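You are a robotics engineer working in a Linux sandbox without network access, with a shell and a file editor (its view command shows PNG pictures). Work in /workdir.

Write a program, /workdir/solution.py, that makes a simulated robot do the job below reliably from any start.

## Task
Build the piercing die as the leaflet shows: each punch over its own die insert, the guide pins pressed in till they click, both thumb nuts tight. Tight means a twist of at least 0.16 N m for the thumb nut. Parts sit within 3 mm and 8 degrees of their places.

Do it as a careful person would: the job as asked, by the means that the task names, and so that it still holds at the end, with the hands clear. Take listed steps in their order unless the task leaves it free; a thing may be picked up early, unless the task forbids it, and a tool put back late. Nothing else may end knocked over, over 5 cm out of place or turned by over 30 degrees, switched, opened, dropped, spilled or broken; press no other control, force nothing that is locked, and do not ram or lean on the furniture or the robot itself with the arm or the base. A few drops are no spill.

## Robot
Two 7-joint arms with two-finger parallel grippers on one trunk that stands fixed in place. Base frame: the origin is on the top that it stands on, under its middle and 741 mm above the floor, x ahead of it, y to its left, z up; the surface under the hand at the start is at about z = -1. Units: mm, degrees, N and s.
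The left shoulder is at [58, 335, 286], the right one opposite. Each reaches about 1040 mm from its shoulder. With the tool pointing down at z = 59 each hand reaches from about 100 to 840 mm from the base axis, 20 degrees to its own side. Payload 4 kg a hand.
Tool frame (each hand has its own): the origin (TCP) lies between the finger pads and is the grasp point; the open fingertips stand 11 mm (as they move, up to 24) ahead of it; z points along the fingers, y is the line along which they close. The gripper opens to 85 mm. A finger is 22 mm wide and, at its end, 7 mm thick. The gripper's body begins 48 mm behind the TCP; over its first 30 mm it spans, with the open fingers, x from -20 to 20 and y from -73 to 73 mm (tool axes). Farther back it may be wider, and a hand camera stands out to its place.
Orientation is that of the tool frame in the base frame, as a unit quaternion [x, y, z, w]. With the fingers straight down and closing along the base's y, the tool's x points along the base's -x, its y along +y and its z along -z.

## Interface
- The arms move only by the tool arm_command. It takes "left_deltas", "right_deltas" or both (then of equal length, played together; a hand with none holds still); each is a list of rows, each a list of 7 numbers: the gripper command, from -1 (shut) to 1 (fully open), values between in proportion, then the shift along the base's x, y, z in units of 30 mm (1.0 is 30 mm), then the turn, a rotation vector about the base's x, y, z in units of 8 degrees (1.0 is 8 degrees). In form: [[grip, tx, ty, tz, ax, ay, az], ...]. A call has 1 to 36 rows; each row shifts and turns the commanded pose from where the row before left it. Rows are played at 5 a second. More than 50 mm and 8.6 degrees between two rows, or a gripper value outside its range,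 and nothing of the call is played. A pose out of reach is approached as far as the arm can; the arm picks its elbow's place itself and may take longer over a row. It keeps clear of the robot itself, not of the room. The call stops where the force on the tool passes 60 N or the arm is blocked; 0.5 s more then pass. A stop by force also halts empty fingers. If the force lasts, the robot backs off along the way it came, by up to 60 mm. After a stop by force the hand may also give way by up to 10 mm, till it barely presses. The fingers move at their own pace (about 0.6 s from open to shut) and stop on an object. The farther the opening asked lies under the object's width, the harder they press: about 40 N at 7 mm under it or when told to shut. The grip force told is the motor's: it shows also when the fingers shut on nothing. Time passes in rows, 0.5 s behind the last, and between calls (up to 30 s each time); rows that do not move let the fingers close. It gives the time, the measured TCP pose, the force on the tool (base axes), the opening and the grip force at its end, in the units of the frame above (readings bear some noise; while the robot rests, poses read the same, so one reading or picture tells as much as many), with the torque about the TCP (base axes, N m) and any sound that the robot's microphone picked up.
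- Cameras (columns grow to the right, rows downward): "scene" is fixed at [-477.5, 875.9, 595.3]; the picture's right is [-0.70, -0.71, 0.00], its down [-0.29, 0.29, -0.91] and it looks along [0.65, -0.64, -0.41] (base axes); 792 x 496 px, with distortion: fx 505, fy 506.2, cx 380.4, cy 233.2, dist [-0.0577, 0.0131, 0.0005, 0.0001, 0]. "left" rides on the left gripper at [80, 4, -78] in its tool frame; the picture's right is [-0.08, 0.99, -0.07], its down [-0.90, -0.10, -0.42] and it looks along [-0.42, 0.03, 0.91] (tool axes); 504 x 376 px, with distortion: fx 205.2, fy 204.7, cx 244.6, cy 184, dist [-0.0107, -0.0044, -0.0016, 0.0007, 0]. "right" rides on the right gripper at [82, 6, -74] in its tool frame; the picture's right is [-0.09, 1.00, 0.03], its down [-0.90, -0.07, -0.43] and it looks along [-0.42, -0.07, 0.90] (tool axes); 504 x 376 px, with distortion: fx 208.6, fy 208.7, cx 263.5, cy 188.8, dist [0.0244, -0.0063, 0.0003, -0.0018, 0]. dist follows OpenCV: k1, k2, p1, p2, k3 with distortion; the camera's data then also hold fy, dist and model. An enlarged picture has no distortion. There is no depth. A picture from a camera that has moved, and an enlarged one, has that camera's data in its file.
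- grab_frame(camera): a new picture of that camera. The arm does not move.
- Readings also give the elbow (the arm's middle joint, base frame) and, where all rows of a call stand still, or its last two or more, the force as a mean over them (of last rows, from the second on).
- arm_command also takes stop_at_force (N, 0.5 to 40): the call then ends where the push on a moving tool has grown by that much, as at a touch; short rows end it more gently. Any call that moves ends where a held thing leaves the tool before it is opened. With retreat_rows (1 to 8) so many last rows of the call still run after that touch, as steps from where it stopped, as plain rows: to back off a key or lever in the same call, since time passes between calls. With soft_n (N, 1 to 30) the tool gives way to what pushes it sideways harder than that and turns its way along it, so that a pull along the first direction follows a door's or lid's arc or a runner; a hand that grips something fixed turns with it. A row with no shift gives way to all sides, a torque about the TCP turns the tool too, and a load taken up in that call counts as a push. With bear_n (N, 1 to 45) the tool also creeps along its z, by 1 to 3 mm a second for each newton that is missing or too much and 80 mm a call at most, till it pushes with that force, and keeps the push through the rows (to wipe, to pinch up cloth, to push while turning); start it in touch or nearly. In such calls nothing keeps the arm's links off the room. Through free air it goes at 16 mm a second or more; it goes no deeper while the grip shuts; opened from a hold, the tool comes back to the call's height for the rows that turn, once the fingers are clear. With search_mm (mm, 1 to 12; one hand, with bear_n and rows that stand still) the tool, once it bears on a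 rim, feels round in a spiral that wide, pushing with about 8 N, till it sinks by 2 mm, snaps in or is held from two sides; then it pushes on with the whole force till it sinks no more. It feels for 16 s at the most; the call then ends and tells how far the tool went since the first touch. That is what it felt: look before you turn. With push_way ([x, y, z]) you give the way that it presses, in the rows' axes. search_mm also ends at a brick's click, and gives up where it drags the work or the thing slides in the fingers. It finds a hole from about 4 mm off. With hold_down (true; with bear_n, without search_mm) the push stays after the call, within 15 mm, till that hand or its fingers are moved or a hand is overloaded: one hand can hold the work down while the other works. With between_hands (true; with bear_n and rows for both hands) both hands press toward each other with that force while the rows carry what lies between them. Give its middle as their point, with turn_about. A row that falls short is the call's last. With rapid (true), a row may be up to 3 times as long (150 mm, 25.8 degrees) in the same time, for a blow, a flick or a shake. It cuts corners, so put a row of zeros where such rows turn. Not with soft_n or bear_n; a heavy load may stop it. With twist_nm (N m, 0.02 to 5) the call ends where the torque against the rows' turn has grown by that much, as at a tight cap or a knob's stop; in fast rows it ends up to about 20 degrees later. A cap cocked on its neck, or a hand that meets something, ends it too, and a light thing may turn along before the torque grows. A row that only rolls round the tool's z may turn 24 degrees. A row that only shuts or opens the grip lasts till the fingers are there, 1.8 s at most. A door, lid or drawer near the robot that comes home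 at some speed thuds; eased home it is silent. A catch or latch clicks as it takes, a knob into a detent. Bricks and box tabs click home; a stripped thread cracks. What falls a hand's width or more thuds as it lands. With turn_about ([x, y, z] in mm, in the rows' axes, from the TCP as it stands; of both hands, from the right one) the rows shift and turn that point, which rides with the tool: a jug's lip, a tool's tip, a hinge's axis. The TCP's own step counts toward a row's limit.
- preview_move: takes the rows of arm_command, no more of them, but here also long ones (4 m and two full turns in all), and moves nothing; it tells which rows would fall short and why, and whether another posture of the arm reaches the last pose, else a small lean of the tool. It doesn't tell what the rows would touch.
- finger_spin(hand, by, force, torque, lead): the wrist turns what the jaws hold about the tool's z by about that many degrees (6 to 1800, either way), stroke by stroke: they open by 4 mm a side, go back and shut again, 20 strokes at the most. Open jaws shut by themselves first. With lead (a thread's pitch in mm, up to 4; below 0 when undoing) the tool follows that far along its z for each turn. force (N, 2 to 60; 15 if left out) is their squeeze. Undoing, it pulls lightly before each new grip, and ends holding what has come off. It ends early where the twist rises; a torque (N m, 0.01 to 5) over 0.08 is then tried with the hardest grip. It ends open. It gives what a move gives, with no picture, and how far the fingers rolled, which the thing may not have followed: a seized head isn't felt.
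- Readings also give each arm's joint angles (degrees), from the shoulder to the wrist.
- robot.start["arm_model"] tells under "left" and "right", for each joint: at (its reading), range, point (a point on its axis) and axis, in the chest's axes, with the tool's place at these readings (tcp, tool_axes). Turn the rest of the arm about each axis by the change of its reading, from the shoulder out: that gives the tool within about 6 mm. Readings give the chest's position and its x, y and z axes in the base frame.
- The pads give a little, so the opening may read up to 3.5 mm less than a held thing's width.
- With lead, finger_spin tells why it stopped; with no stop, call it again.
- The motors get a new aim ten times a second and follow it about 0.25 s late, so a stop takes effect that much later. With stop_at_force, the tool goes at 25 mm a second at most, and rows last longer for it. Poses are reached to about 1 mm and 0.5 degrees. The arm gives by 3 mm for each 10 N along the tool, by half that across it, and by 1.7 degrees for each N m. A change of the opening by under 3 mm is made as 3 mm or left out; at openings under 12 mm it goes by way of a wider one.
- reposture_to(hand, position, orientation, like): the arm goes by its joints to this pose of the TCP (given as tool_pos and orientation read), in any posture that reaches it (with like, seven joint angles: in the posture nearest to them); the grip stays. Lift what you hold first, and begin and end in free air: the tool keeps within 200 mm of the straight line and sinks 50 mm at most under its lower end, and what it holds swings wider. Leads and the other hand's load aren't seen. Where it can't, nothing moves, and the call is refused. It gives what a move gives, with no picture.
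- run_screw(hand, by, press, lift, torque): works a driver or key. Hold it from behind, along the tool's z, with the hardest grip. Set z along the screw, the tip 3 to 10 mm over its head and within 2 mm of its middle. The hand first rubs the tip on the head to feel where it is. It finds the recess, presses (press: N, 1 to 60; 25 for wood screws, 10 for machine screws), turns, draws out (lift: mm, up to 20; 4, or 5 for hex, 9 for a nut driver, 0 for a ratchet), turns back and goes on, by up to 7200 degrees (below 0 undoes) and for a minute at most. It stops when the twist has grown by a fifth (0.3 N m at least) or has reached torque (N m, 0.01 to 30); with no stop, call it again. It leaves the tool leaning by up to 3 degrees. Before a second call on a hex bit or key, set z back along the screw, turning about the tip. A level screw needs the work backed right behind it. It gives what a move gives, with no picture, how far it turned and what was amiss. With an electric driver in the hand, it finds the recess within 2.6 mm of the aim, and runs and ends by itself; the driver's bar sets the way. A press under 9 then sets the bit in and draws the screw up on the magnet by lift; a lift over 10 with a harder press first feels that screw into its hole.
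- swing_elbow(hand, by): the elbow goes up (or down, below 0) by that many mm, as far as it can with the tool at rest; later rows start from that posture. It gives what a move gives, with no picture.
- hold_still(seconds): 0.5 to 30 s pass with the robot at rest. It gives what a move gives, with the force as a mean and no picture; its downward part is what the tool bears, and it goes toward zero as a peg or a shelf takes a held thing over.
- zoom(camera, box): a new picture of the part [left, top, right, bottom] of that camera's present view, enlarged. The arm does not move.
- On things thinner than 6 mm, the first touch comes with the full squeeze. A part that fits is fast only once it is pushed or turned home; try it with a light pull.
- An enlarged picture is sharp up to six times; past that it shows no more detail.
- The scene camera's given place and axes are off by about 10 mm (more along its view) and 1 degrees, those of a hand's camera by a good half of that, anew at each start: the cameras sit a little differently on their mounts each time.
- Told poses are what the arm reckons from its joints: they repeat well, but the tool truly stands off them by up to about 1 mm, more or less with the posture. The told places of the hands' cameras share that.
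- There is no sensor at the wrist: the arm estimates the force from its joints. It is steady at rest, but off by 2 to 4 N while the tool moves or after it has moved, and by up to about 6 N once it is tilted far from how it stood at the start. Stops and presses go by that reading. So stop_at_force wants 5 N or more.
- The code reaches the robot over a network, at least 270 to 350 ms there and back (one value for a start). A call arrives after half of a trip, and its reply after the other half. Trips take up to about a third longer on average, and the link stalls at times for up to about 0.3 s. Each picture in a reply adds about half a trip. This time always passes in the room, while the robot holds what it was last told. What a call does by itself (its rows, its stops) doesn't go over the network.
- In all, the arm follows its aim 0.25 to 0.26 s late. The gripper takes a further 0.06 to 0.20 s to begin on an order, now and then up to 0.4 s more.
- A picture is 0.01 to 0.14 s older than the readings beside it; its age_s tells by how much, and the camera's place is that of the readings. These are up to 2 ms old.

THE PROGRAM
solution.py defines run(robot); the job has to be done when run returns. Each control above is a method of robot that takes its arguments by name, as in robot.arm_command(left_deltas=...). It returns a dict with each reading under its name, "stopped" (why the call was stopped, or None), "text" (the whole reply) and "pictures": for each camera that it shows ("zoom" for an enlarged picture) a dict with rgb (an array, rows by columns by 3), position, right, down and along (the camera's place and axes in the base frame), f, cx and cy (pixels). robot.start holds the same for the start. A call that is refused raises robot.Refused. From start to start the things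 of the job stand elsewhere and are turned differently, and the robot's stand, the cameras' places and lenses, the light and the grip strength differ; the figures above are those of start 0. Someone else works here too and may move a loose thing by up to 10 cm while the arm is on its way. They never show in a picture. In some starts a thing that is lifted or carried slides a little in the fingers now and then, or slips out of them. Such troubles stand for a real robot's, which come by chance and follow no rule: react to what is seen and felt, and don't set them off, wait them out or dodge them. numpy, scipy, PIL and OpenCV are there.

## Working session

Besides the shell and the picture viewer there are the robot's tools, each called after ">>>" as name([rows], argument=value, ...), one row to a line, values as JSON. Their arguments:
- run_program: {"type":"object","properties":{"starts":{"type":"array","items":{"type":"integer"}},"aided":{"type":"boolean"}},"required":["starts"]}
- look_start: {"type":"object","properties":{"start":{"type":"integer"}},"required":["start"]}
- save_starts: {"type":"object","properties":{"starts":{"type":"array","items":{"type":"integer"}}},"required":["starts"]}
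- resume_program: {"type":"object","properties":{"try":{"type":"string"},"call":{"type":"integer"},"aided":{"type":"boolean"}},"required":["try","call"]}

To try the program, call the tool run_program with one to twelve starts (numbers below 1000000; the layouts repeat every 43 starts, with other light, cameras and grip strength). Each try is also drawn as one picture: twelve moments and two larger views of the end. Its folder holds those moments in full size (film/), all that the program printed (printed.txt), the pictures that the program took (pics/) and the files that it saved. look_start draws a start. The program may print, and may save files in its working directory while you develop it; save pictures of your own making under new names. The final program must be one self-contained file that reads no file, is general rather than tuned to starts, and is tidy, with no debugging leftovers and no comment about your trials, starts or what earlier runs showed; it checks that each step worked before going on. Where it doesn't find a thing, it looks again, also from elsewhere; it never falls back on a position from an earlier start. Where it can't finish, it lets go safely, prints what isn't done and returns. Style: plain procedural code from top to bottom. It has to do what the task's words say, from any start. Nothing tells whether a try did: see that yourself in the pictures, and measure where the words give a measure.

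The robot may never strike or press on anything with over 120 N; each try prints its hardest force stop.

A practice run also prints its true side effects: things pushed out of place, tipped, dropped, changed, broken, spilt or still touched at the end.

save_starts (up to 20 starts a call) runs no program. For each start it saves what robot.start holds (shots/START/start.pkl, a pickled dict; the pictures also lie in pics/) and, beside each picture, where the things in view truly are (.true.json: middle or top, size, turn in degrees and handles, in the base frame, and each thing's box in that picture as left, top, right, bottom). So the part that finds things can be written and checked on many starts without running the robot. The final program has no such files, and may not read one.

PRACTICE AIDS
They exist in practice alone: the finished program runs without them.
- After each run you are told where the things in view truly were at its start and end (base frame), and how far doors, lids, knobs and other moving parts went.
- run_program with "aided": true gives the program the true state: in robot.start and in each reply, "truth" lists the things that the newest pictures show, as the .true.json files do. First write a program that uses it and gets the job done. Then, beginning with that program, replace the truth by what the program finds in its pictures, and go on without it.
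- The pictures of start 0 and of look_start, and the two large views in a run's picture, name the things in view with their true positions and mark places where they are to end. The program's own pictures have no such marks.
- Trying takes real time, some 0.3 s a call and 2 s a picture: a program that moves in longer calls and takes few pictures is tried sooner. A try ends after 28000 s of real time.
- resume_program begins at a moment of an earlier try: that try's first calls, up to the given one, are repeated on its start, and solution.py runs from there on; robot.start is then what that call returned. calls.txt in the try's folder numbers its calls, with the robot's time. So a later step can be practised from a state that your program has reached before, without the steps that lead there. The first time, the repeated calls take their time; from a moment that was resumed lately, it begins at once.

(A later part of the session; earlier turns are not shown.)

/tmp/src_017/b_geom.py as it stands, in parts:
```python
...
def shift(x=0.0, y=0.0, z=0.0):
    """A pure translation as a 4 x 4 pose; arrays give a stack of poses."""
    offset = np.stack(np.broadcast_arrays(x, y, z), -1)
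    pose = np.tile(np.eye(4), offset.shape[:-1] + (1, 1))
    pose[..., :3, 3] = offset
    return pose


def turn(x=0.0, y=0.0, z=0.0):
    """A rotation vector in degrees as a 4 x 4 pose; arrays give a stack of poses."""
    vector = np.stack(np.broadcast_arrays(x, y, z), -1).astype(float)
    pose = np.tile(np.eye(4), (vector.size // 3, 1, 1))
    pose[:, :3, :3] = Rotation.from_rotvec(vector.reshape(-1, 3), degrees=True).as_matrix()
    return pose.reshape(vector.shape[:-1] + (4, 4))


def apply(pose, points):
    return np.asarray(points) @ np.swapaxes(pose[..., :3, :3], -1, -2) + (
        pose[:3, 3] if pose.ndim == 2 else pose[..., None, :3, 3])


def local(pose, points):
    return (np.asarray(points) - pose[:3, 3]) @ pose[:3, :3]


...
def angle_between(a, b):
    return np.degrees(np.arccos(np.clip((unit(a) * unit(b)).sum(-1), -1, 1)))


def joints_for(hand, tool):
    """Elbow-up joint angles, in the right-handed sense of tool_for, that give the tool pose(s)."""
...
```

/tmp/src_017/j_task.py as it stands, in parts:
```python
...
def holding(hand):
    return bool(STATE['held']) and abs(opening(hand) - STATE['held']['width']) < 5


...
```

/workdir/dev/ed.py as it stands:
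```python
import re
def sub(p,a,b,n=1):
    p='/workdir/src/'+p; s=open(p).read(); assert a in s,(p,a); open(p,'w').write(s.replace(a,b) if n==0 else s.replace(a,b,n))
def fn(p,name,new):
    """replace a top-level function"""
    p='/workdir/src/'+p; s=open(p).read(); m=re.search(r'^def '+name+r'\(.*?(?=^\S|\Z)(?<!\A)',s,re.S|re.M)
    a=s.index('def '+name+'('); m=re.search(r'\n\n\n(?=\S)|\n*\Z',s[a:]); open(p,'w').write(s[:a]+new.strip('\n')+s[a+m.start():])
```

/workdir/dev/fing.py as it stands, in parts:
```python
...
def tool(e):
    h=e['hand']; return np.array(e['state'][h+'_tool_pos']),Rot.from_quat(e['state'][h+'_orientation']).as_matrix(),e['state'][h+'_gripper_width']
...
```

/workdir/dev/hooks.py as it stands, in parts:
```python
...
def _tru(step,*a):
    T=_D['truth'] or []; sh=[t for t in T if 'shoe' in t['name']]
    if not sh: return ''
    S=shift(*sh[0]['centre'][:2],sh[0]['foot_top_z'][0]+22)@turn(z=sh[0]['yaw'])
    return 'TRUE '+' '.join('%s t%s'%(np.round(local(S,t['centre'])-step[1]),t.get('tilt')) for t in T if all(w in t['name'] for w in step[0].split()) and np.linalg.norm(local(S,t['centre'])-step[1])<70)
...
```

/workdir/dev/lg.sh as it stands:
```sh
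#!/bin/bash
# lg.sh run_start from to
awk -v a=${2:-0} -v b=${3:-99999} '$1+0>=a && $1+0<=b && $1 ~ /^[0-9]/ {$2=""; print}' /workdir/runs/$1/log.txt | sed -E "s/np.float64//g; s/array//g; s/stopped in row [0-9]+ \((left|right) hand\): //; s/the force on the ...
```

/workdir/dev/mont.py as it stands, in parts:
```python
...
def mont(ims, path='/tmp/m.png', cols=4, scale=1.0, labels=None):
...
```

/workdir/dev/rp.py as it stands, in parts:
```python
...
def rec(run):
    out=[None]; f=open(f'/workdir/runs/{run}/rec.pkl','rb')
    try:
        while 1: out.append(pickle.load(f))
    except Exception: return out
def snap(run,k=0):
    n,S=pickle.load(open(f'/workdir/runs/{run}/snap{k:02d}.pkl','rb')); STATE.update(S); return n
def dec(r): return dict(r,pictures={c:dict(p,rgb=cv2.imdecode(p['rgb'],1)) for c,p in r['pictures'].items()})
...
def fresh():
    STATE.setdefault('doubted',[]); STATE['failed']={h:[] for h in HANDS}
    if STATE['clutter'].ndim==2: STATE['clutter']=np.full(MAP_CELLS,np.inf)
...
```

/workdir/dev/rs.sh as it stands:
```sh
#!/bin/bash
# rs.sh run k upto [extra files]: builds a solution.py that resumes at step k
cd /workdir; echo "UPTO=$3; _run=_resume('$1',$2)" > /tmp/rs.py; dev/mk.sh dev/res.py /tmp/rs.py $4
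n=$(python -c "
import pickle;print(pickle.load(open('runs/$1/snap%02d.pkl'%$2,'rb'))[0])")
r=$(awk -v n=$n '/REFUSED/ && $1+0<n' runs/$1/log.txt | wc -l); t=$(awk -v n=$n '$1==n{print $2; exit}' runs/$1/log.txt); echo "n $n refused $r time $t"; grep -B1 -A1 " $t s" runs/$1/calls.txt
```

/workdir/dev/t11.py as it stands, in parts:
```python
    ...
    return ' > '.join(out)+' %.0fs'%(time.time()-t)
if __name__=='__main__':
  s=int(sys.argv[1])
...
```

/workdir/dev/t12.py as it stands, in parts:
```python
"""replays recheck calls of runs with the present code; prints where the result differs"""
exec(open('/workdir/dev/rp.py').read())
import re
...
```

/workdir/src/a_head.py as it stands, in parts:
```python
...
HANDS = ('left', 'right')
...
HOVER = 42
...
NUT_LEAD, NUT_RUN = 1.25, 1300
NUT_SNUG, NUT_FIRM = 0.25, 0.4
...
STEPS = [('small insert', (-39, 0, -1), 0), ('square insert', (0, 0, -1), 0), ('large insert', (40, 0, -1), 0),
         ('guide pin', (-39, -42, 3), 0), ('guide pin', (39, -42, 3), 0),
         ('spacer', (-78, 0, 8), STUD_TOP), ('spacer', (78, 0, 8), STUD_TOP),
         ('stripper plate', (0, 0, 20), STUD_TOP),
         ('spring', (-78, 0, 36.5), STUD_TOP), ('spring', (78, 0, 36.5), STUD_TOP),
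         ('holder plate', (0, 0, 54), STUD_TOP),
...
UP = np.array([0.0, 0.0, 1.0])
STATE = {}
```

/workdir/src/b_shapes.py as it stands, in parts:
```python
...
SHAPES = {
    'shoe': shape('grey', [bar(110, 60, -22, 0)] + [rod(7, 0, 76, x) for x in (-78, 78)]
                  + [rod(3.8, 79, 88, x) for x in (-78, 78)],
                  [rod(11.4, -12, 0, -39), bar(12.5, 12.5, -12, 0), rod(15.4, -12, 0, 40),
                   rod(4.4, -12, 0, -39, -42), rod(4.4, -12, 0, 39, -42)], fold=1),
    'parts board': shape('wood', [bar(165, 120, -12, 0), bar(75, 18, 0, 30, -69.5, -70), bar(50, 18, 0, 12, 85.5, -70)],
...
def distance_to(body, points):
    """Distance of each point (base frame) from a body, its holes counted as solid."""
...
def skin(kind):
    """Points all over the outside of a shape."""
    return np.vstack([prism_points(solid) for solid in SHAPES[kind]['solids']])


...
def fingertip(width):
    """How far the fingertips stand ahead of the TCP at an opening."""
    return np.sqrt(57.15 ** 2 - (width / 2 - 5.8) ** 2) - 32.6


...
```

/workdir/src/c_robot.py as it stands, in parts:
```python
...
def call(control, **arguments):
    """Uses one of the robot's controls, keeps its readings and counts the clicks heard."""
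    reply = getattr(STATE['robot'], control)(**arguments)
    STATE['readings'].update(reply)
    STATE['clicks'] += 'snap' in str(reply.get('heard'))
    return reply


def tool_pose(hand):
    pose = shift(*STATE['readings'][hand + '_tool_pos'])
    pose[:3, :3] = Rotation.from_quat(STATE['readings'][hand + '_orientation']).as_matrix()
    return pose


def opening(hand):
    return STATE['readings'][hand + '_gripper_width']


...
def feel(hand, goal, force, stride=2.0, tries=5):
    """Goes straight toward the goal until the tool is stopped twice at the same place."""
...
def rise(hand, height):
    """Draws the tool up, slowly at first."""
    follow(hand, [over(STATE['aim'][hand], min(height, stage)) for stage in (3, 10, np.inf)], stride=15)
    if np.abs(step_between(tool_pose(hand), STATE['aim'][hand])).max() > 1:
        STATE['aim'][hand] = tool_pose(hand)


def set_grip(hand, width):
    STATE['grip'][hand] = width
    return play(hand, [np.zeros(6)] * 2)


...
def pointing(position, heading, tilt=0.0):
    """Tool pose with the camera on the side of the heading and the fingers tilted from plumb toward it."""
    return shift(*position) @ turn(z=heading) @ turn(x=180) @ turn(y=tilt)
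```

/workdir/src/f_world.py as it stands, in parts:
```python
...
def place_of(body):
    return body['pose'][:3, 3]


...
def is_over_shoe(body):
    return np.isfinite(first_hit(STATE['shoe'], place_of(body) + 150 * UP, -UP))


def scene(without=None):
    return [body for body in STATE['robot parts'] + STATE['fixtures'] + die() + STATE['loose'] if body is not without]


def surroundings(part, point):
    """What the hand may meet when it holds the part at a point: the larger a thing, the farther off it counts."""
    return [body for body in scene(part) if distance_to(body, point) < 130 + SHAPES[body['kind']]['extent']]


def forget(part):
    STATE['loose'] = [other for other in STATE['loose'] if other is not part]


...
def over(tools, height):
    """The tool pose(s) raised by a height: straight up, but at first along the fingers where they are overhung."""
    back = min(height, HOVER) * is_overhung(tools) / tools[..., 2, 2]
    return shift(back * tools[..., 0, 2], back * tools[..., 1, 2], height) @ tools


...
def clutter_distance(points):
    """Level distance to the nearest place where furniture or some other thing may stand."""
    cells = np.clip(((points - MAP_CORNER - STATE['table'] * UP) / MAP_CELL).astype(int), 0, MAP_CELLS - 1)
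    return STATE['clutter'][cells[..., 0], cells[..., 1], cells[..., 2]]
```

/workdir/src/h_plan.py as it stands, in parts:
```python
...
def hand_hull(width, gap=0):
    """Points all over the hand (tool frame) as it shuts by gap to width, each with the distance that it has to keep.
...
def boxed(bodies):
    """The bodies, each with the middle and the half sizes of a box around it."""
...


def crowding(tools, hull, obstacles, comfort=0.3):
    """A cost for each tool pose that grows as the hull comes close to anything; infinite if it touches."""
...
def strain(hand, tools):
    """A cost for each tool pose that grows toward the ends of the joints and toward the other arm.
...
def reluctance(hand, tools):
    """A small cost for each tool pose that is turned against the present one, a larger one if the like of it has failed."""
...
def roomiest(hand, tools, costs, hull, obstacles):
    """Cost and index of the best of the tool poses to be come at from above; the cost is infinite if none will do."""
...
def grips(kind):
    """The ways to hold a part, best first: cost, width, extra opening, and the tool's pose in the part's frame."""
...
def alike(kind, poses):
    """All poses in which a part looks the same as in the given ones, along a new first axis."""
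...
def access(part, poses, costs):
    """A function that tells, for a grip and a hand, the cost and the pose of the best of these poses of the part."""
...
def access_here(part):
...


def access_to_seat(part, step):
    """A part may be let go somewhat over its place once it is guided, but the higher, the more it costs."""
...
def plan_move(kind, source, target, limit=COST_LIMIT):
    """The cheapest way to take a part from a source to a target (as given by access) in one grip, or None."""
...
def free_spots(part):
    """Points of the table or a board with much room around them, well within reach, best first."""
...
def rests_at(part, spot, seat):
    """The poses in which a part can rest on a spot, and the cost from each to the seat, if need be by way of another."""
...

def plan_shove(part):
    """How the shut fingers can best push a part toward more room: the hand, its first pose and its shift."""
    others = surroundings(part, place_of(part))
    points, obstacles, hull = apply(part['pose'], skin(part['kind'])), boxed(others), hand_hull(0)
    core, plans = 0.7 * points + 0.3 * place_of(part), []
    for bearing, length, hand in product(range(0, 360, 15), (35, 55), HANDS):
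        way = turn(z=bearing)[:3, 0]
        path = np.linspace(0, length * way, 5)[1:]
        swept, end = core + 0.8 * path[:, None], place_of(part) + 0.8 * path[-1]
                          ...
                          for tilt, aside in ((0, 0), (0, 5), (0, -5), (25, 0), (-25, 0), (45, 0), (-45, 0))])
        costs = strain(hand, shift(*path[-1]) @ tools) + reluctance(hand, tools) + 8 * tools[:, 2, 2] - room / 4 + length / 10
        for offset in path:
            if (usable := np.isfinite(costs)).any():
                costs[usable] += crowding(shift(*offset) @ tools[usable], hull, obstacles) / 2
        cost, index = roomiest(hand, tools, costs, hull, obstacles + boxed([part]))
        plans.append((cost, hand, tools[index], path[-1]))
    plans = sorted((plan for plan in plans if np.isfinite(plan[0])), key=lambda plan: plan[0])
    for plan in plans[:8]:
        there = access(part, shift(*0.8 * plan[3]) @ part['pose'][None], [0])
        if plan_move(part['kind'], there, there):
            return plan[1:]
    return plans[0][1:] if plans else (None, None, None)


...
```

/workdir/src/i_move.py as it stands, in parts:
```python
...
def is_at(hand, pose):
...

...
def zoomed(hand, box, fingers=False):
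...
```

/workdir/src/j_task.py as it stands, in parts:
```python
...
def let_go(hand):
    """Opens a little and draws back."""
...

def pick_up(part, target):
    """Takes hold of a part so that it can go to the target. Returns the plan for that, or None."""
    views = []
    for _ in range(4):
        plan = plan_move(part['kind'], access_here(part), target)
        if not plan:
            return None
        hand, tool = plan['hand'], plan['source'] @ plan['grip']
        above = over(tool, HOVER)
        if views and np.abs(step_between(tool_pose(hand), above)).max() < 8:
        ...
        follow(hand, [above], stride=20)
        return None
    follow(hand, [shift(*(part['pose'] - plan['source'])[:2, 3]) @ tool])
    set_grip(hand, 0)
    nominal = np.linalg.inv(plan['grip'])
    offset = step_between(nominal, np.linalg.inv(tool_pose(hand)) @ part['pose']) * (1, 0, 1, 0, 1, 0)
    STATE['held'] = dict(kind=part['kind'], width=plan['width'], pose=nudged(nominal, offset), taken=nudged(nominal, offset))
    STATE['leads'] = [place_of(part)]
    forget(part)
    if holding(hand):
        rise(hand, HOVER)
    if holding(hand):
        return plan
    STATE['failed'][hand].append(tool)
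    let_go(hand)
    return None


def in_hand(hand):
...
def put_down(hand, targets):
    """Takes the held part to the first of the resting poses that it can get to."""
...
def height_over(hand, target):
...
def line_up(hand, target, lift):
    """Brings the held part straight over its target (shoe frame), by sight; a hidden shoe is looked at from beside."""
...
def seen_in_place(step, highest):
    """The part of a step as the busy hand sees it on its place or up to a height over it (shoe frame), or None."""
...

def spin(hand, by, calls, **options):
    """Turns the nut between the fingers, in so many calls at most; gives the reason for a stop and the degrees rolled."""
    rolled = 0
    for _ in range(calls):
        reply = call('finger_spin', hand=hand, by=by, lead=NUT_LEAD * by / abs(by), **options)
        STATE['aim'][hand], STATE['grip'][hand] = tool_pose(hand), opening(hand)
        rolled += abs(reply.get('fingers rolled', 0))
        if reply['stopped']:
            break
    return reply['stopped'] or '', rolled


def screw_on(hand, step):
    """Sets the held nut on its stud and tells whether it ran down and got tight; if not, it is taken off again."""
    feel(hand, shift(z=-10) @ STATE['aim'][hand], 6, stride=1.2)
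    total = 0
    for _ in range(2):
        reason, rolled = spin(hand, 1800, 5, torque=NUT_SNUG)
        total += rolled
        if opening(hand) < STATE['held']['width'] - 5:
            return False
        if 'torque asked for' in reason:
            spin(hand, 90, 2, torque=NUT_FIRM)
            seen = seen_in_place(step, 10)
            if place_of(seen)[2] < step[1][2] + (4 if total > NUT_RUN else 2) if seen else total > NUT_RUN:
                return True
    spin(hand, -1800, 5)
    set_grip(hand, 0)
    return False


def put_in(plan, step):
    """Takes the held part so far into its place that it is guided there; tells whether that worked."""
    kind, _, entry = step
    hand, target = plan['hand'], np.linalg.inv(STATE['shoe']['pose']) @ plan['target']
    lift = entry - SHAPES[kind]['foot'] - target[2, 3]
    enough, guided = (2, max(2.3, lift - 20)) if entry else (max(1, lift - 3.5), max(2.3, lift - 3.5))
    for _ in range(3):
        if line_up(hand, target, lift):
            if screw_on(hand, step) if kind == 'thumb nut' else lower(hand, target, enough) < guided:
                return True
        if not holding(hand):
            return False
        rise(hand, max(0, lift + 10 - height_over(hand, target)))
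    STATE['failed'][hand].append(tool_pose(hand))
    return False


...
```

View /tmp/m.png

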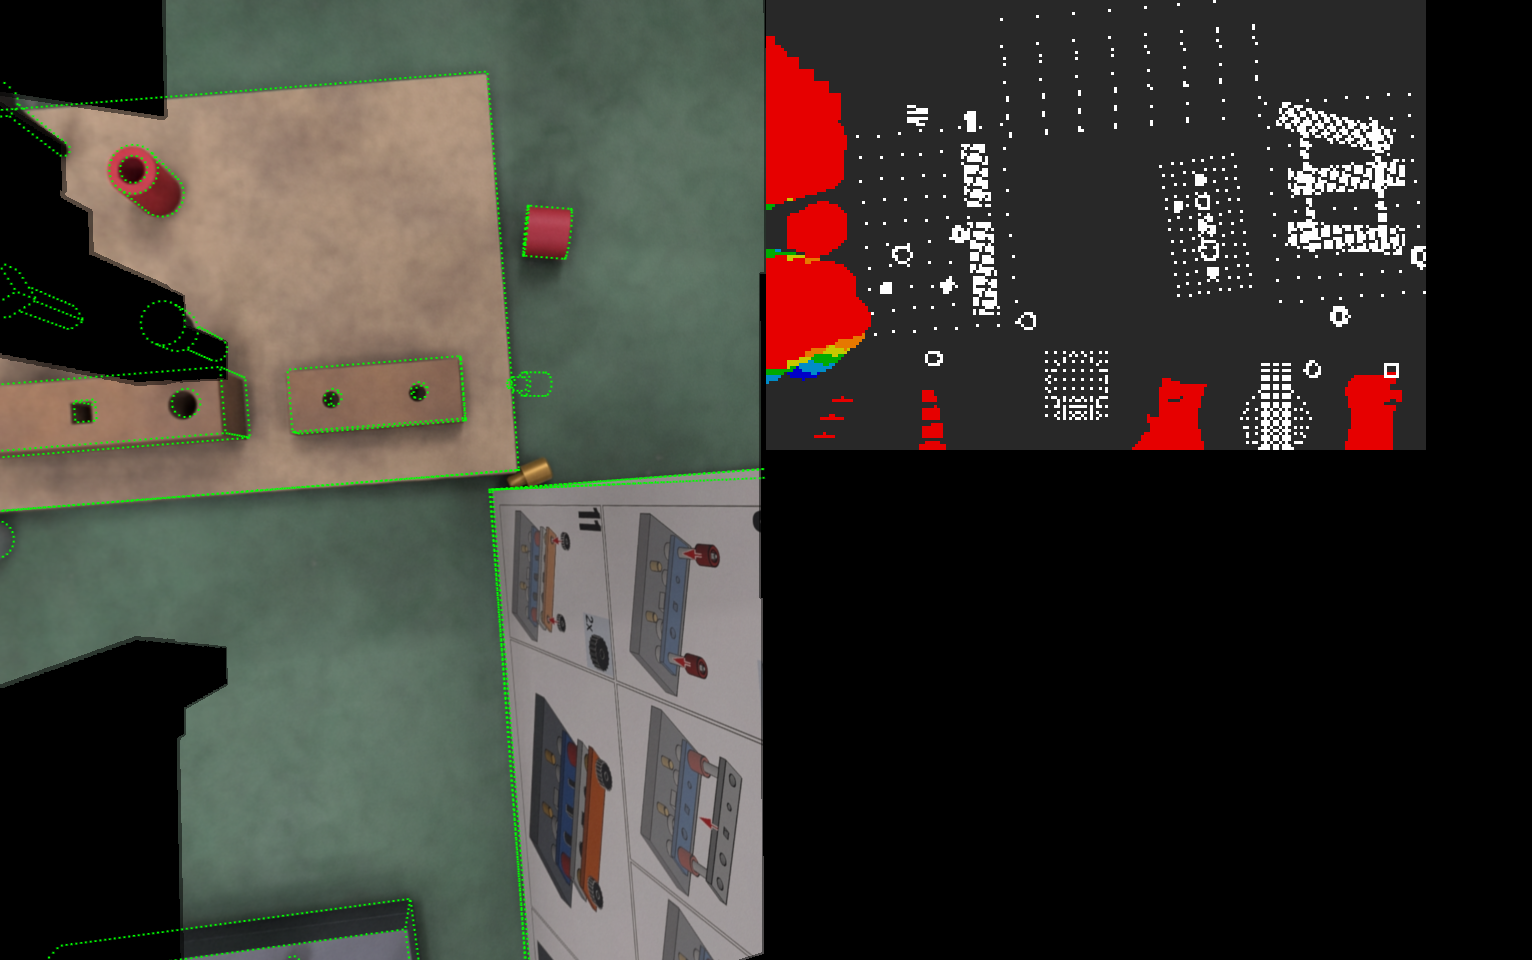

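```bash
cd /workdir/dev; cat > pl.py <<'E'
exec(open('/workdir/dev/rp.py').read())
def desc(p): return p and '%s c%.0f w%.0f gap%d tilt %d>%d'%(p['hand'],p['cost'],p['width'],p['gap'],angle_between((p['source']@p['grip'])[:3,2],-UP),angle_between((p['target']@p['grip'])[:3,2],-UP))+' at %s'%p['target'][:2,3].round()
_s=open('/workdir/dev/t11.py').read(); exec(_s[_s.index('def sim'):_s.index("if __name__")])
def blame(hand,tool,hull,part=None):
    return (round(float(strain(hand,tool[None])[0]),1),round(float(strain(hand,shift(z=90)@tool[None])[0]),1),joints_for(hand,tool).round(),[(b['kind'],l,c.round(1)) for b in scene(part) for l in (0,HOVER) if (c:=crowding(over(tool[None],l),hull,boxed([b]))[0]-crowding(over(tool[None],l),hull,[])[0])>0.3],crowding(tool[None],hull,[]))
E
cat > /tmp/b.py <<'E'
exec(open('/workdir/dev/pl.py').read())
snap('024_start20',4); fresh()
part=[p for p in STATE['loose'] if p['kind']=='guide pin'][0]
here=access_here(part); print(desc(plan_move('guide pin',here,here)))
P=alike('guide pin',part['pose'][None])[:,0]; n=0
for i,(c,w,gap,g) in enumerate(grips('guide pin')):
    for T in P@g:
        if T[2,2]<-0.9 and abs(T[2,1])<0.2 and n<6: n+=1; print(i,round(c,1),w,gap,T[:3,3],T[:3,2].round(2),blame('left',T,hand_hull(w,gap),part))
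seat=access_to_seat(part,STEPS[4])
for s in free_spots(part): print(s,[(p[:3,2].round(1),round(c)) for p,c in zip(*rests_at(part,s,seat))])
E
python /tmp/b.py
```

```text
None
19 1.3 14 12 [502.48 508.44  22.22] [-0.2  -0.02 -0.98] (0.1, 0.1, array([20., 50.,  0., 87.,  4., 54., 13.]), [('parts board', 0, np.float64(inf)), ('leaflet', 0, np.float64(inf)), ('leaflet', 42, np.float64(inf))], array([0.]))
20 1.3 14 12 [502.48 508.44  22.22] [-0.2  -0.02 -0.98] (inf, inf, array([  20.,   50.,    0.,   87.,    4.,   54., -167.]), [('parts board', 0, np.float64(inf)), ('leaflet', 0, np.float64(inf)), ('leaflet', 42, np.float64(inf))], array([0.]))
31 1.9 14 12 [502.87 508.47  24.18] [-0.2  -0.02 -0.98] (0.1, 0.1, array([20., 50.,  0., 87.,  4., 54., 13.]), [('parts board', 0, np.float64(inf)), ('leaflet', 0, np.float64(inf)), ('leaflet', 42, np.float64(inf))], array([0.]))
32 1.9 14 12 [502.87 508.47  24.18] [-0.2  -0.02 -0.98] (inf, inf, array([  20.,   50.,    0.,   87.,    4.,   54., -167.]), [('parts board', 0, np.float64(inf)), ('leaflet', 0, np.float64(inf)), ('leaflet', 42, np.float64(inf))], array([0.]))
64 2.4 14 12 [499.06 508.17  22.92] [-0.2  -0.02 -0.98] (0.1, 0.1, array([20., 50.,  0., 88.,  4., 54., 13.]), [('parts board', 0, np.float64(inf)), ('leaflet', 0, np.float64(inf)), ('leaflet', 42, np.float64(inf))], array([0.]))
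65 2.4 14 12 [505.9  508.72  21.53] [-0.2  -0.02 -0.98] (0.1, 0.1, array([20., 50.,  0., 86.,  4., 54., 13.]), [('leaflet', 0, np.float64(inf)), ('leaflet', 42, np.float64(inf))], array([0.08]))
[220.  260.   -6.7] [(array([0., 0., 1.]), 47), (array([ 0.4, -0.9,  0. ]), 51), (array([ 0.9, -0.4,  0. ]), 35)]
[340.  280.   -6.7] [(array([0., 0., 1.]), 43), (array([-0.9, -0.4,  0. ]), 57), (array([ 0.4, -0.9,  0. ]), 28), (array([ 0.9, -0.4,  0. ]), 25)]
[ 500.  -280.    -6.7] [(array([0., 0., 1.]), 46), (array([0.9, 0.4, 0. ]), 32), (array([0.4, 0.9, 0. ]), 23), (array([-0.4,  0.9,  0. ]), 29), (array([-0.9,  0.4,  0. ]), 23), (array([-0.4, -0.9,  0. ]), 37), (array([ 0.4, -0.9,  0. ]), 33), (array([ 0.9, -0.4,  0. ]), 36), (array([ 0.,  0., -1.]), 61)]
[280.  380.   -6.7] [(array([0., 0., 1.]), 46), (array([ 0.4, -0.9,  0. ]), 21)]
```

```bash
cd /workdir/dev; cat > /tmp/b.py <<'E'
exec(open('/workdir/dev/pl.py').read())
snap('024_start20',4); fresh()
part=[p for p in STATE['loose'] if p['kind']=='guide pin'][0]
P=alike('guide pin',part['pose'][None])[:,0]; n=0
for i,(c,w,gap,g) in enumerate(grips('guide pin')):
    for T in P@g:
        if -0.1<T[0,2]<0.6 and T[2,2]<0 and abs(T[2,1])<0.2 and n<8 and T[0,0]>0 and gap==12:
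            b=blame('left',T,hand_hull(w,gap),part)
            if not any('board' in x[0] for x in b[3]):
                n+=1; H=hand_hull(w,gap); d=distance_to(STATE['fixtures'][2],apply(T,H[:,:3])); print(i,round(c,1),T[:3,3],T[:3,2].round(2),b[0],b[3],H[d.argmin()],d.min())
E
python /tmp/b.py
```

```text
173 3.8 [501.28 508.35  22.77] [ 0.06  0.01 -1.  ] 0.4 [('leaflet', 0, np.float64(inf)), ('leaflet', 42, np.float64(0.4))] [ 19.5   66.06 -58.5    3.  ] 0.0
247 4.3 [501.15 508.34  24.76] [ 0.06  0.01 -1.  ] 0.4 [('leaflet', 0, np.float64(inf))] [ 19.5   66.06 -58.5    3.  ] 0.6676191585526637
298 4.6 [504.26 508.58  22.95] [ 0.06  0.01 -1.  ] 0.4 [('leaflet', 0, np.float64(inf)), ('leaflet', 42, np.float64(0.7))] [  9.75  66.06 -48.     3.  ] 0.0
327 4.9 [501.03 508.33  26.76] [ 0.06  0.01 -1.  ] 0.4 [('leaflet', 0, np.float64(inf))] [ 19.5   66.06 -58.5    3.  ] 1.7627917492794556
345 5.1 [496.5  507.97  22.76] [ 0.32  0.03 -0.95] inf [] [ 19.5   66.06 -48.     3.  ] 10.807575358647979
367 5.2 [504.14 508.57  24.95] [ 0.06  0.01 -1.  ] 0.4 [('leaflet', 0, np.float64(inf)), ('leaflet', 42, np.float64(0.6))] [ 19.5   66.06 -58.5    3.  ] 0.0
369 5.2 [506.25 508.74  23.07] [ 0.06  0.01 -1.  ] 0.4 [('leaflet', 0, np.float64(inf)), ('leaflet', 42, np.float64(1.0))] [  9.75  66.06 -48.     3.  ] 0.20265295202104516
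389 5.4 [488.97 507.37  19.58] [ 0.55  0.04 -0.83] inf [] [ 13.5   47.67 -30.15   2.5 ] 19.579903725949173<string>:5: RuntimeWarning: invalid value encountered in scalar subtract
```

```bash
cd /workdir/dev; cat > /tmp/b.py <<'E'
exec(open('/workdir/dev/pl.py').read())
snap('024_start20',4); fresh()
part=[p for p in STATE['loose'] if p['kind']=='guide pin'][0]
s=open('/workdir/src/h_plan.py').read(); s=s[s.index('def plan_shove'):s.index('    for plan in plans[:8]')]+'    return plans'
exec(s)
for c,h,T,w in plan_shove(part):
    there = access(part, shift(*0.8 * w) @ part['pose'][None], [0])
    print(round(c,1),h,T[:3,3],T[:3,2].round(2),w.round(),desc(plan_move(part['kind'],there,there)))
others=surroundings(part,place_of(part)); points=apply(part['pose'],skin(part['kind'])); core=0.7*points+0.3*place_of(part)
for b in range(45,121,15):
    way=turn(z=b)[:3,0]; print(b,[o['kind'] for o in others if distance_to(o,core+28*way).min()==0])
    behind = place_of(part) + (((points - place_of(part)) @ way).min() - 14) * way
    for hd,t in ((180,25),(0,-25),(180,0)):
        T=pointing((*behind[:2], points[:, 2].min() + 3 + 0.19 * abs(t)), b+hd, t)@shift(0,0,-fingertip(0)); print('  ',behind.round(),blame('left',T,hand_hull(0)))
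E
python /tmp/b.py 2>&1 | sed 's/np.float64//g; s/array//g'
```

```text
22.7 left [496.49 540.12  23.42] [-0.   -0.42 -0.91] [ -0. -35.   0.] None
45 []
   [478. 490.   6.] (inf, inf, ([ 27.,  56.,   0.,  77.,  -8.,  71., 166.]), [('parts board', 0, (inf)), ('guide pin', 0, (inf))], ([0.]))
   [478. 490.   6.] (0.1, 0.1, ([ 27.,  56.,   0.,  77.,  -8.,  71., -14.]), [('parts board', 0, (inf)), ('guide pin', 0, (inf))], ([0.]))
   [478. 490.   6.] (1.6, 1.4, ([ 21.,  42.,   0., 106.,   0.,  32., 156.]), [('parts board', 0, (inf)), ('leaflet', 0, (inf)), ('leaflet', 42, (1.3))], ([0.]))
60 []
   [484. 487.   6.] (1.5, 1.2, ([ 29.,  55.,   0.,  80., -13.,  68., 157.]), [('parts board', 0, (inf)), ('guide pin', 0, (inf))], ([0.]))
   [484. 487.   6.] (0.1, 0.1, ([ 29.,  55.,   0.,  80., -13.,  68., -23.]), [('parts board', 0, (inf)), ('guide pin', 0, (inf))], ([0.]))
   [484. 487.   6.] (0.9, 0.6, ([ 20.,  43.,   0., 105.,   0.,  32., 140.]), [('parts board', 0, (inf)), ('leaflet', 0, (inf)), ('leaflet', 42, (inf))], ([0.]))
75 []
   [491. 487.   6.] (0.8, 0.7, ([ 32.,  54.,   0.,  84., -19.,  63., 149.]), [('parts board', 0, (inf)), ('guide pin', 0, (inf))], ([0.]))
   [491. 487.   6.] (0.1, 0.1, ([ 32.,  54.,   0.,  84., -19.,  63., -31.]), [('parts board', 0, (inf)), ('guide pin', 0, (inf))], ([0.]))
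   [491. 487.   6.] (0.7, 0.5, ([ 20.,  43.,   0., 104.,   0.,  33., 125.]), [('parts board', 0, (inf)), ('leaflet', 0, (6.7)), ('leaflet', 42, (inf))], ([0.]))
90 []
   [496. 487.   6.] (0.6, 0.5, ([ 34.,  52.,   0.,  89., -25.,  57., 141.]), [('parts board', 0, (10.6)), ('guide pin', 0, (inf))], ([0.]))
   [496. 487.   6.] (0.1, 0.2, ([ 34.,  52.,   0.,  89., -25.,  57., -39.]), [('parts board', 0, (10.6)), ('guide pin', 0, (inf))], ([0.]))
   [496. 487.   6.] (0.6, 0.4, ([ 20.,  43.,   0., 103.,   0.,  34., 110.]), [('parts board', 0, (inf)), ('leaflet', 0, (inf)), ('leaflet', 42, (1.1))], ([0.]))
105 []
   [502. 486.   6.] (0.5, 0.5, ([ 36.,  49.,   0.,  96., -31.,  49., 135.]), [('parts board', 0, (10.6)), ('leaflet', 0, (1.6)), ('guide pin', 0, (6.0))], ([0.]))
   [502. 486.   6.] (0.2, 0.2, ([ 36.,  49.,   0.,  96., -31.,  49., -45.]), [('parts board', 0, (10.6)), ('guide pin', 0, (6.0))], ([0.]))
   [502. 486.   6.] (0.5, 0.4, ([ 19.,  44.,   0., 102.,   0.,  34.,  94.]), [('parts board', 0, (inf)), ('leaflet', 0, (inf)), ('leaflet', 42, (inf))], ([0.]))
120 ['parts board']
   [509. 486.   6.] (0.6, 0.4, ([ 36.,  47.,   0., 102., -40.,  41., 129.]), [('leaflet', 0, (inf)), ('guide pin', 0, (1.4))], ([0.]))
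   [509. 486.   6.] (0.3, 0.2, ([ 36.,  47.,   0., 102., -40.,  41., -51.]), [('guide pin', 0, (1.4))], ([0.]))
   [509. 486.   6.] (0.5, 0.3, ([ 19.,  44.,   0., 100.,  -0.,  35.,  79.]), [('leaflet', 0, (inf)), ('leaflet', 42, (inf))], ([0.]))
```

```bash
cd /workdir; cat > /tmp/e.py <<'E'
exec(open('/workdir/dev/ed.py').read())
fn('h_plan.py','plan_shove','''def pushers(part, bearing):
    """Tool poses with the shut fingers low behind a part, to push it toward the bearing, and a cost for each."""
    frame = shift(*place_of(part)) @ turn(z=bearing)
    rear, _, low = local(frame, apply(part['pose'], skin(part['kind']))).min(0)
    options = list(product((14, 22), (0, 5, -5), range(0, 360, 90), (0, 25, -25, 45, -45)))
    tools = [pointing((rear - back, aside, low + 3 + 0.19 * abs(tilt)), heading, tilt) for back, aside, heading, tilt in options]
    costs = [back / 4 + abs(aside) / 5 + abs(tilt) / 20 for back, aside, _, tilt in options]
    return frame @ tools @ shift(z=-fingertip(0)), np.array(costs)


def plan_shove(part):
    """How the shut fingers can best push a part toward more room: the hand, its first pose and its shift."""
    others, start, plans = surroundings(part, place_of(part)), place_of(part), []
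    tall = [body for body in others if SHAPES[body['kind']]['extent'] > 250]
    core, obstacles, hull = apply(part['pose'], 0.7 * skin(part['kind'])), boxed(others), hand_hull(0)
    for bearing, length, hand in product(range(0, 360, 15), (35, 55), HANDS):
        path = np.linspace(0, length * turn(z=bearing)[:3, 0], 5)[1:]
        swept, end = core + 0.8 * path[:, None], start + 0.8 * path[-1]
        cornered = any(distance_to(body, end) < min(60, distance_to(body, start)) for body in tall)
        if cornered or min(distance_to(other, swept).min() for other in others) == 0 or clutter_distance(end) < 30:
            continue
        room = np.mean([min(distance_to(other, end + z * UP) for other in others) for z in (10, 80)])
        tools, costs = pushers(part, bearing)
        costs += strain(hand, shift(*path[-1]) @ tools) + reluctance(hand, tools) - room / 4 + length / 10
        for offset in path:
            if (usable := np.isfinite(costs)).any():
                costs[usable] += crowding(shift(*offset) @ tools[usable], hull, obstacles) / 2
        cost, index = roomiest(hand, tools, costs, hull, obstacles + boxed([part]))
        plans.append((cost, hand, tools[index], path[-1]))
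    plans = sorted((plan for plan in plans if np.isfinite(plan[0])), key=lambda plan: plan[0])
    for plan in plans[:24]:
        there = access(part, shift(*0.7 * plan[3]) @ part['pose'][None], [0])
        if plan_move(part['kind'], there, there, 50):
            return plan[1:]
    return plans[0][1:] if plans else (None, None, None)
''')
fn('j_task.py','spin','''def spin(hand, by, calls, **options):
    """Turns the nut between the fingers, in so many calls at most; tells whether the torque asked for was reached."""
    for _ in range(calls):
        reason = call('finger_spin', hand=hand, by=by, lead=NUT_LEAD * by / abs(by), **options)['stopped']
        STATE['aim'][hand], STATE['grip'][hand] = tool_pose(hand), opening(hand)
        if reason:
            return 'torque asked for' in reason
    return False
''')
fn('j_task.py','screw_on','''def screw_on(hand, step):
    """Runs the nut down its stud and tells whether it is seen to be down and felt to be tight.

    One that jams is taken off again; one that turns idly is drawn up until the thread catches or it comes off.
    """
    for _ in range(3):
        if tight := spin(hand, 1800, 4, torque=NUT_SNUG):
            spin(hand, 90, 2, torque=NUT_FIRM)
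        seen = seen_in_place(step, 10)
        if not seen:
            return tight and height_over(hand, shift(*step[1])) < 4
        if tight and place_of(seen)[2] < step[1][2] + 2.5:
            return True
        feel(hand, shift(*apply(STATE['shoe']['pose'], place_of(seen)) - place_of(in_hand(hand))) @ STATE['aim'][hand], 8)
        set_grip(hand, 0)
        if tight:
            spin(hand, -1800, 5)
            set_grip(hand, 0)
        if comes_free(hand):
            break
    return False
''')
sub('j_task.py','''def pick_up(part, target):
    """Takes hold of a part so that it can go to the target. Returns the plan for that, or None."""''','''def comes_free(hand):
    """Draws the held part up a little, with a light pull at most; tells whether it came."""
    goal = shift(z=14) @ STATE['aim'][hand]
    feel(hand, goal, 12, stride=1.2)
    return is_at(hand, goal)


def pick_up(part, target):
    """Takes hold of a part so that it can go to the target. Returns the plan for that, or None."""''')
E
python /tmp/e.py; grep -n NUT_RUN src/*; cd dev; cat > /tmp/b.py <<'E'
exec(open('/workdir/dev/pl.py').read())
for run,k in (('024_start20',4),('021_start0',4),('021_start0',3)):
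    snap(run,k); fresh()
    part=min([p for p in STATE['loose'] if p['kind']=='guide pin'],key=lambda p:distance_to(STATE['shoe'],place_of(p)))
    print(place_of(part),sim(part,STEPS[k]))
E
python /tmp/b.py
```

```text
src/a_head.py:32:NUT_LEAD, NUT_RUN = 1.25, 1300
[496.49 507.97   5.75] SHOVE [-9.06 33.81  0.  ] > via t90 +0 left c7 w14 gap12 tilt 38>12 at [340. 280.] > right c27 w14 gap12 tilt 38>51 at [279. 153.] 37s
[427.41 622.09  16.28] via t90 +0 left c5 w14 gap12 tilt 0>0 at [240.  40.] > left c26 w14 gap12 tilt 38>52 at [229. 272.] 10s
[461.67 503.82  16.29] SHOVE [ 0. 55.  0.] > left c25 w14 gap12 tilt 52>38 at [285. 326.] 17s
```

```bash
cd /workdir; cat > /tmp/e.py <<'E'
exec(open('/workdir/dev/ed.py').read())
sub('a_head.py','NUT_LEAD, NUT_RUN = 1.25, 1300\nNUT_SNUG, NUT_FIRM = 0.25, 0.4','NUT_LEAD, NUT_SNUG, NUT_FIRM = 1.25, 0.25, 0.4')
sub('j_task.py','''    """Runs the nut down its stud and tells''','''    """Runs the held nut down its stud and tells''')
sub('j_task.py','''    for _ in range(3):
        if tight :=''','''    feel(hand, shift(z=-10) @ STATE['aim'][hand], 6, stride=1.2)
    for _ in range(3):
        if tight :=''')
sub('j_task.py',"return tight and height_over(hand, shift(*step[1])) < 4","return tight")
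sub('j_task.py','''            spin(hand, -1800, 5)
            set_grip(hand, 0)
''','''            unscrew(hand)
''')
sub('j_task.py','''def screw_on(''','''def unscrew(hand):
    spin(hand, -1800, 5)
    set_grip(hand, 0)


def screw_on(''')
sub('j_task.py','''    forget(part)
    if holding(hand):
        rise(hand, HOVER)
''','''    forget(part)
    if part['kind'] == 'thumb nut' and is_over_shoe(part) and tool[2, 2] < -0.99 and not comes_free(hand):
        unscrew(hand)
    if holding(hand):
        rise(hand, HOVER)
''')
E
python /tmp/e.py; cat > /tmp/x.py <<'E'
_ds=do_step
def do_step(step):
    STATE['busy']='left'; STATE['failed']={h:[] for h in HANDS}
    STATE['held']=dict(kind='thumb nut',width=29.1,pose=shift(z=19.6)@turn(x=180),taken=shift(z=19.6)@turn(x=180)); STATE['loose']=[]
    _f=globals()['feel']
    def once(*a,**k): globals()['feel']=_f
    globals()['feel']=once
    print(screw_on('left',step)); let_go('left'); zoomed('left',[100,100,400,376]); print(_tru(step))
E
dev/rs.sh 024_start25 18 19 /tmp/x.py; awk '$1==879||$1==889||$1==926{print $1,$2}' runs/024_start25/log.txt | uniq;  sed -n '879p;889p;926p' runs/024_start25/calls.txt
```

```text
1988 solution.py
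n 849 refused 0 time 1733.2
848 1731.3 s arm_command
849 1733.2 s arm_command
850 1741.8 s reposture_to
879 1928.0
889 2509.2
926 2565.9
879 1928.0 s finger_spin
889 2509.2 s arm_command
926 2565.9 s arm_command
```

>>> resume_program(try="024_start25", call=878, aided=true)

```text
start 25: the program ran to its end; ended at 2150 s after 9 calls; force stops 0; side effects: none; picture: runs/025_start25/film.png
truly, at the start (base frame, mm): die shoe middle [272.0, 75.0, 51.0], turned 75.0 degrees; small round die insert middle [189.0, 350.0, 7.0], turned -44.0 degrees; small round piercing punch middle [194.0, 480.0, 22.0], turned 62.0 degrees; square die insert middle [315.0, 439.0, 19.0], turned -148.0 degrees; square piercing punch middle [316.0, 398.0, 34.0], turned -8.0 degrees; large round die insert middle [156.0, -323.0, 19.0], turned -57.0 degrees; large round piercing punch middle [321.0, 322.0, 34.0], turned -97.0 degrees; pillar spacer middle [409.0, 497.0, 16.0], turned 19.0 degrees; urethane spring middle [242.0, 446.0, 20.0], turned -28.0 degrees; pillar spacer middle [184.0, 426.0, 4.0], turned -48.0 degrees; urethane spring middle [442.0, 546.0, 20.0], turned 169.0 degrees; pillar collar middle [208.0, -92.0, 2.0], turned -1.0 degrees; stripper plate middle [225.0, -259.0, 20.0], turned 88.0 degrees; punch holder plate middle [324.0, -258.0, 21.0], turned 83.0 degrees; backing plate middle [405.0, -246.0, 20.0], turned 86.0 degrees; guide pin middle [526.0, 507.0, 15.0], turned 73.0 degrees
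truly, at the end (base frame, mm): die shoe middle [272.0, 75.0, 51.0], turned 75.0 degrees; small round die insert middle [262.0, 37.0, 17.0], turned 15.0 degrees; square die insert middle [272.0, 74.0, 17.0], turned 164.0 degrees; square piercing punch middle [273.0, 75.0, 62.0], turned -105.0 degrees; large round piercing punch middle [283.0, 113.0, 62.0], turned -96.0 degrees; pillar spacer middle [293.0, 149.0, 26.0], turned -28.0 degrees; urethane spring middle [252.0, -1.0, 54.0], turned -100.0 degrees; urethane spring middle [293.0, 149.0, 54.0], turned -174.0 degrees; stripper plate middle [272.0, 75.0, 38.0], turned 75.0 degrees; punch holder plate middle [272.0, 75.0, 72.0], turned 74.0 degrees; backing plate middle [272.0, 75.0, 93.0], turned 75.0 degrees; guide pin middle [323.0, 101.0, 21.0], turned -65.0 degrees; thumb nut middle [292.0, 146.0, 109.0], turned -28.0 degrees; guide pin middle [302.0, 26.0, 21.0], turned -177.0 degrees; thumb nut middle [251.0, -1.0, 105.0], turned 37.0 degrees; piercing die leaflet middle [598.0, 67.0, 128.0], turned -96.0 degrees
False
TRUE
```

```bash
cd /workdir; dev/lg.sh 025_start25 | cut -c1-170
```

```text
849 > screw_on left (thumb nut (78 0 87) 89)
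850 . fin {'by': 1800 'torque': 0.25} [293.7 150.1 132.9] F [0.6 -1.0 -1.9] w 42.4 fingers rolled: 900.0 strokes: 6
851 . fin {'by': 1800 'torque': 0.25} [293.6 149.5 132.0] F [-0.3 -1.5 0.1] w 42.8 fingers rolled: 900.0 strokes: 6
852 . fin {'by': 1800 'torque': 0.25} [293.4 150.2 133.5] F [0.1 0.9 -0.1] w 43.6 fingers rolled: 900.0 strokes: 6
853 . fin {'by': 1800 'torque': 0.25} [293.1 149.6 134.0] F [0.6 -0.7 -0.1] w 42.4 fingers rolled: 900.0 strokes: 6
853 spin left 1800 4 -> False
854 shoe v854 True <shoe [272.6 74.1 17.4 h74.5] m0.86/523>
855 seen_in_place (thumb nut (78 0 87) 89) 10 -> None TRUE
855 < screw_on -> False cpu1
858 END cpu 2 MB 94 built 18
```

```bash
cd /workdir/dev; cat > /tmp/b.py <<'E'
exec(open('/workdir/dev/rp.py').read())
R=rec('025_start25'); Q=rec('024_start25')
ims=[dec(Q[873][1])['pictures']['zoom']['rgb']]+[dec(r)['pictures']['zoom']['rgb'] for c,r in R[1:] if c=='zoom'][1:]+[dec(Q[n][1])['pictures']['zoom']['rgb'] for n in (920,958)]
mont([cv2.resize(i[...,::-1],(420,315)) for i in ims],cols=3)
for c,r in R[1:]: print(c,[t for t in r.get('truth') or [] if 'nut' in t['name']][:2])
print(Q[878][1]['text'][-600:])
E
python /tmp/b.py | cut -c1-700
```

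```text
finger_spin []
finger_spin []
finger_spin []
finger_spin []
zoom []
zoom []
arm_command []
arm_command []
zoom []
: 43.6
left_gripper_force: 0.0
left_joint angles: [-16.4, 54.0, -93.0, 127.2, 59.0, 71.2, 175.3]
left_elbow: [379.9, 436.0, 537.8]
right_tool_pos: [235.0, -632.6, 330.2]
right_orientation: [0.866, -0.499, 0.001, 0.0]
right_ft_force: [1.4, 0.7, 0.9]
right_mean force: [1.36, 0.77, 0.9]
right_ft_torque: [-0.07, 0.24, 0.0]
right_gripper_width: 29.2
right_gripper_force: 0.1
right_joint angles: [-54.1, 5.5, 6.8, 96.5, -0.7, 77.9, 1.1]
right_elbow: [79.9, -366.1, 705.2]
chest position: [-0.0, -0.1, 285.9]
chest axes: [[1.0, 0.0, 0.0], [0.0, 1.0, 0.0], [0.0, 0.0, 1.0]]
fingers rolled: 970.0
strokes: 6
```

View /tmp/m.png

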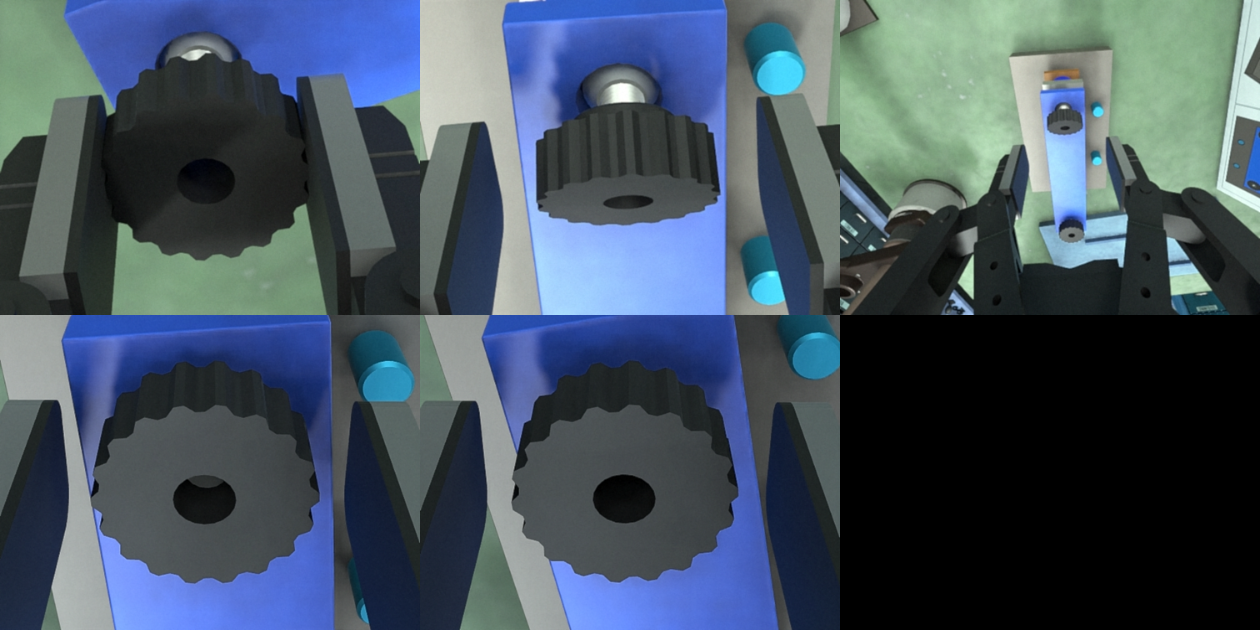

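```bash
cd /workdir; grep -h -B4 "> screw_on" runs/02[1-4]*/log.txt | grep check_grip | sed -E 's/.*\[(.*) h.*\] m([0-9.]+).*/\1 \2/' | tr '\n' ';'; cat > /tmp/e.py <<'E'
exec(open('/workdir/dev/ed.py').read())
fn('j_task.py','screw_on','''def screw_on(hand, step):
    """Runs the held nut down its stud and tells whether it is felt to be tight and not seen to stand high.

    One that jams is undone again; one that turns idly is drawn up until the thread catches or it comes off.
    """
    feel(hand, shift(z=-10) @ STATE['aim'][hand], 6, stride=1.2)
    for _ in range(3):
        if tight := spin(hand, 1800, 4, torque=NUT_SNUG):
            spin(hand, 90, 2, torque=NUT_FIRM)
        seen = seen_in_place(step, 10)
        height = place_of(seen)[2] - step[1][2] if seen else 2
        if tight and height < 2.5:
            return True
        feel(hand, shift(z=height - height_over(hand, shift(*step[1]))) @ STATE['aim'][hand], 8)
        set_grip(hand, 0)
        if tight:
            unscrew(hand)
        if comes_free(hand):
            break
    return False


def is_held_square():
    """Whether the held part is seen to lie along the tool's axis, so that the wrist can turn it."""
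    held = STATE['held']
    return held['match'] > 0.4 and np.linalg.norm(place_of(held)[:2]) < 1.8 and angle_between(held['pose'][:3, 2], -UP) < 3
''')
sub('j_task.py','''        if line_up(hand, target, lift):
''','''        if line_up(hand, target, lift):
            if kind == 'thumb nut' and not is_held_square():
                return False
''')
sub('j_task.py','''    if part['kind'] == 'thumb nut' and is_over_shoe(part) and tool[2, 2] < -0.99 and not comes_free(hand):
        unscrew(hand)
''','''    if part['kind'] == 'thumb nut' and is_over_shoe(part) and not comes_free(hand):
        unscrew(hand)
''')
fn('j_task.py','unscrew','''def unscrew(hand):
    """Takes the gripped nut off its thread; a hand that stands aslant cannot do that and opens instead."""
    if angle_between(tool_pose(hand)[:3, 2], -UP) < 5:
        spin(hand, -1800, 5)
        set_grip(hand, 0)
    else:
        set_grip(hand, opening(hand) + 8)
''')
E
python /tmp/e.py; cat > /tmp/x.py <<'E'
_ds=do_step
def do_step(step):
    STATE['busy']='left'; STATE['failed']={h:[] for h in HANDS}; src=STATE['loose'][0]['pose']
    STATE['held']=dict(kind='thumb nut',width=29.1,pose=shift(z=19.6)@turn(x=180),taken=shift(z=19.6)@turn(x=180),match=1); STATE['loose']=[]
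    _f,_l=feel,line_up
    def once(*a,**k): globals()['feel']=_f
    def once2(*a,**k): globals()['line_up']=_l; return True
    globals().update(feel=once,line_up=once2)
    plan=dict(hand='left',target=shift(*apply(STATE['shoe']['pose'],step[1])-place_of(in_hand('left')))@in_hand('left')['pose'],source=shift(*src[:3,3]))
    if not put_in(plan,step):
        put_down('left',[plan['source']]); _ds(step)
    else: let_go('left')
E
dev/rs.sh 024_start25 18 19 /tmp/x.py; dev/lg.sh 024_start25 849 868 | grep "pick_up\|fit_part"
```

```text
-0.5 0.3 20.6 t180.0 0.80;-0.3 -0.0 19.3 t179.8 0.91;0.2 -0.0 18.9 t179.9 0.94;-0.5 -0.2 19.4 t179.7 0.79;-0.8 -0.1 18.7 t180.0 0.84;0.4 0.1 17.5 t179.5 0.93;-0.3 0.3 20.3 t179.8 0.83;0.3 0.2 19.3 t179.9 0.86;-1.0 -0.5 19.9 t179.9 0.83;0.9 -0.9 18.4 t179.8 0.95;0.8 -0.1 23.3 t179.9 0.86;0.3 -0.6 18.7 t180.0 0.81;0.1 -0.0 19.7 t179.9 0.83;-0.6 -0.3 18.4 t179.9 0.89;-1.0 -0.1 16.8 t179.7 0.87;0.3 0.0 19.4 t179.9 0.87;0.2 0.0 19.5 t180.0 0.95;-0.0 -0.0 19.6 t179.4 0.94;-0.9 -0.4 19.0 t180.0 0.84;-0.4 0.2 19.6 t180.0 0.80;-0.6 0.2 18.6 t179.7 0.77;-0.1 -0.2 18.9 t180.0 0.87;0.9 -0.5 20.5 t179.7 0.89;0.5 -0.4 19.0 t180.0 0.94;-0.4 0.5 19.6 t179.9 0.82;0.3 -0.4 19.7 t179.9 0.95;-0.5 -0.2 20.2 t179.9 0.92;1.2 -0.4 19.3 t179.9 0.95;-0.3 -0.3 18.3 t179.0 0.93;-0.2 -0.3 18.0 t179.4 0.92;-0.4 -0.2 18.1 t179.7 0.89;0.7 -0.4 18.3 t179.4 0.90;-0.5 0.1 19.2 t179.7 0.94;-0.5 0.3 19.7 t179.9 0.74;2003 solution.py
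n 849 refused 0 time 1733.2
848 1731.3 s arm_command
849 1733.2 s arm_command
850 1741.8 s reposture_to
849 < fit_part -> True cpu3
849 > fit_part <thumb nut [433.9 437.1 14.0 h-1.2] m0.78/741> (thumb nut (78 0 87) 89) fn
866 < pick_up -> <plan left c2.8 w29 gap12 grip[0.0 -0.0 19.4 t180.0 h-0.0] target[293.5 149.5 104.5 h-32.0]> cpu2
```

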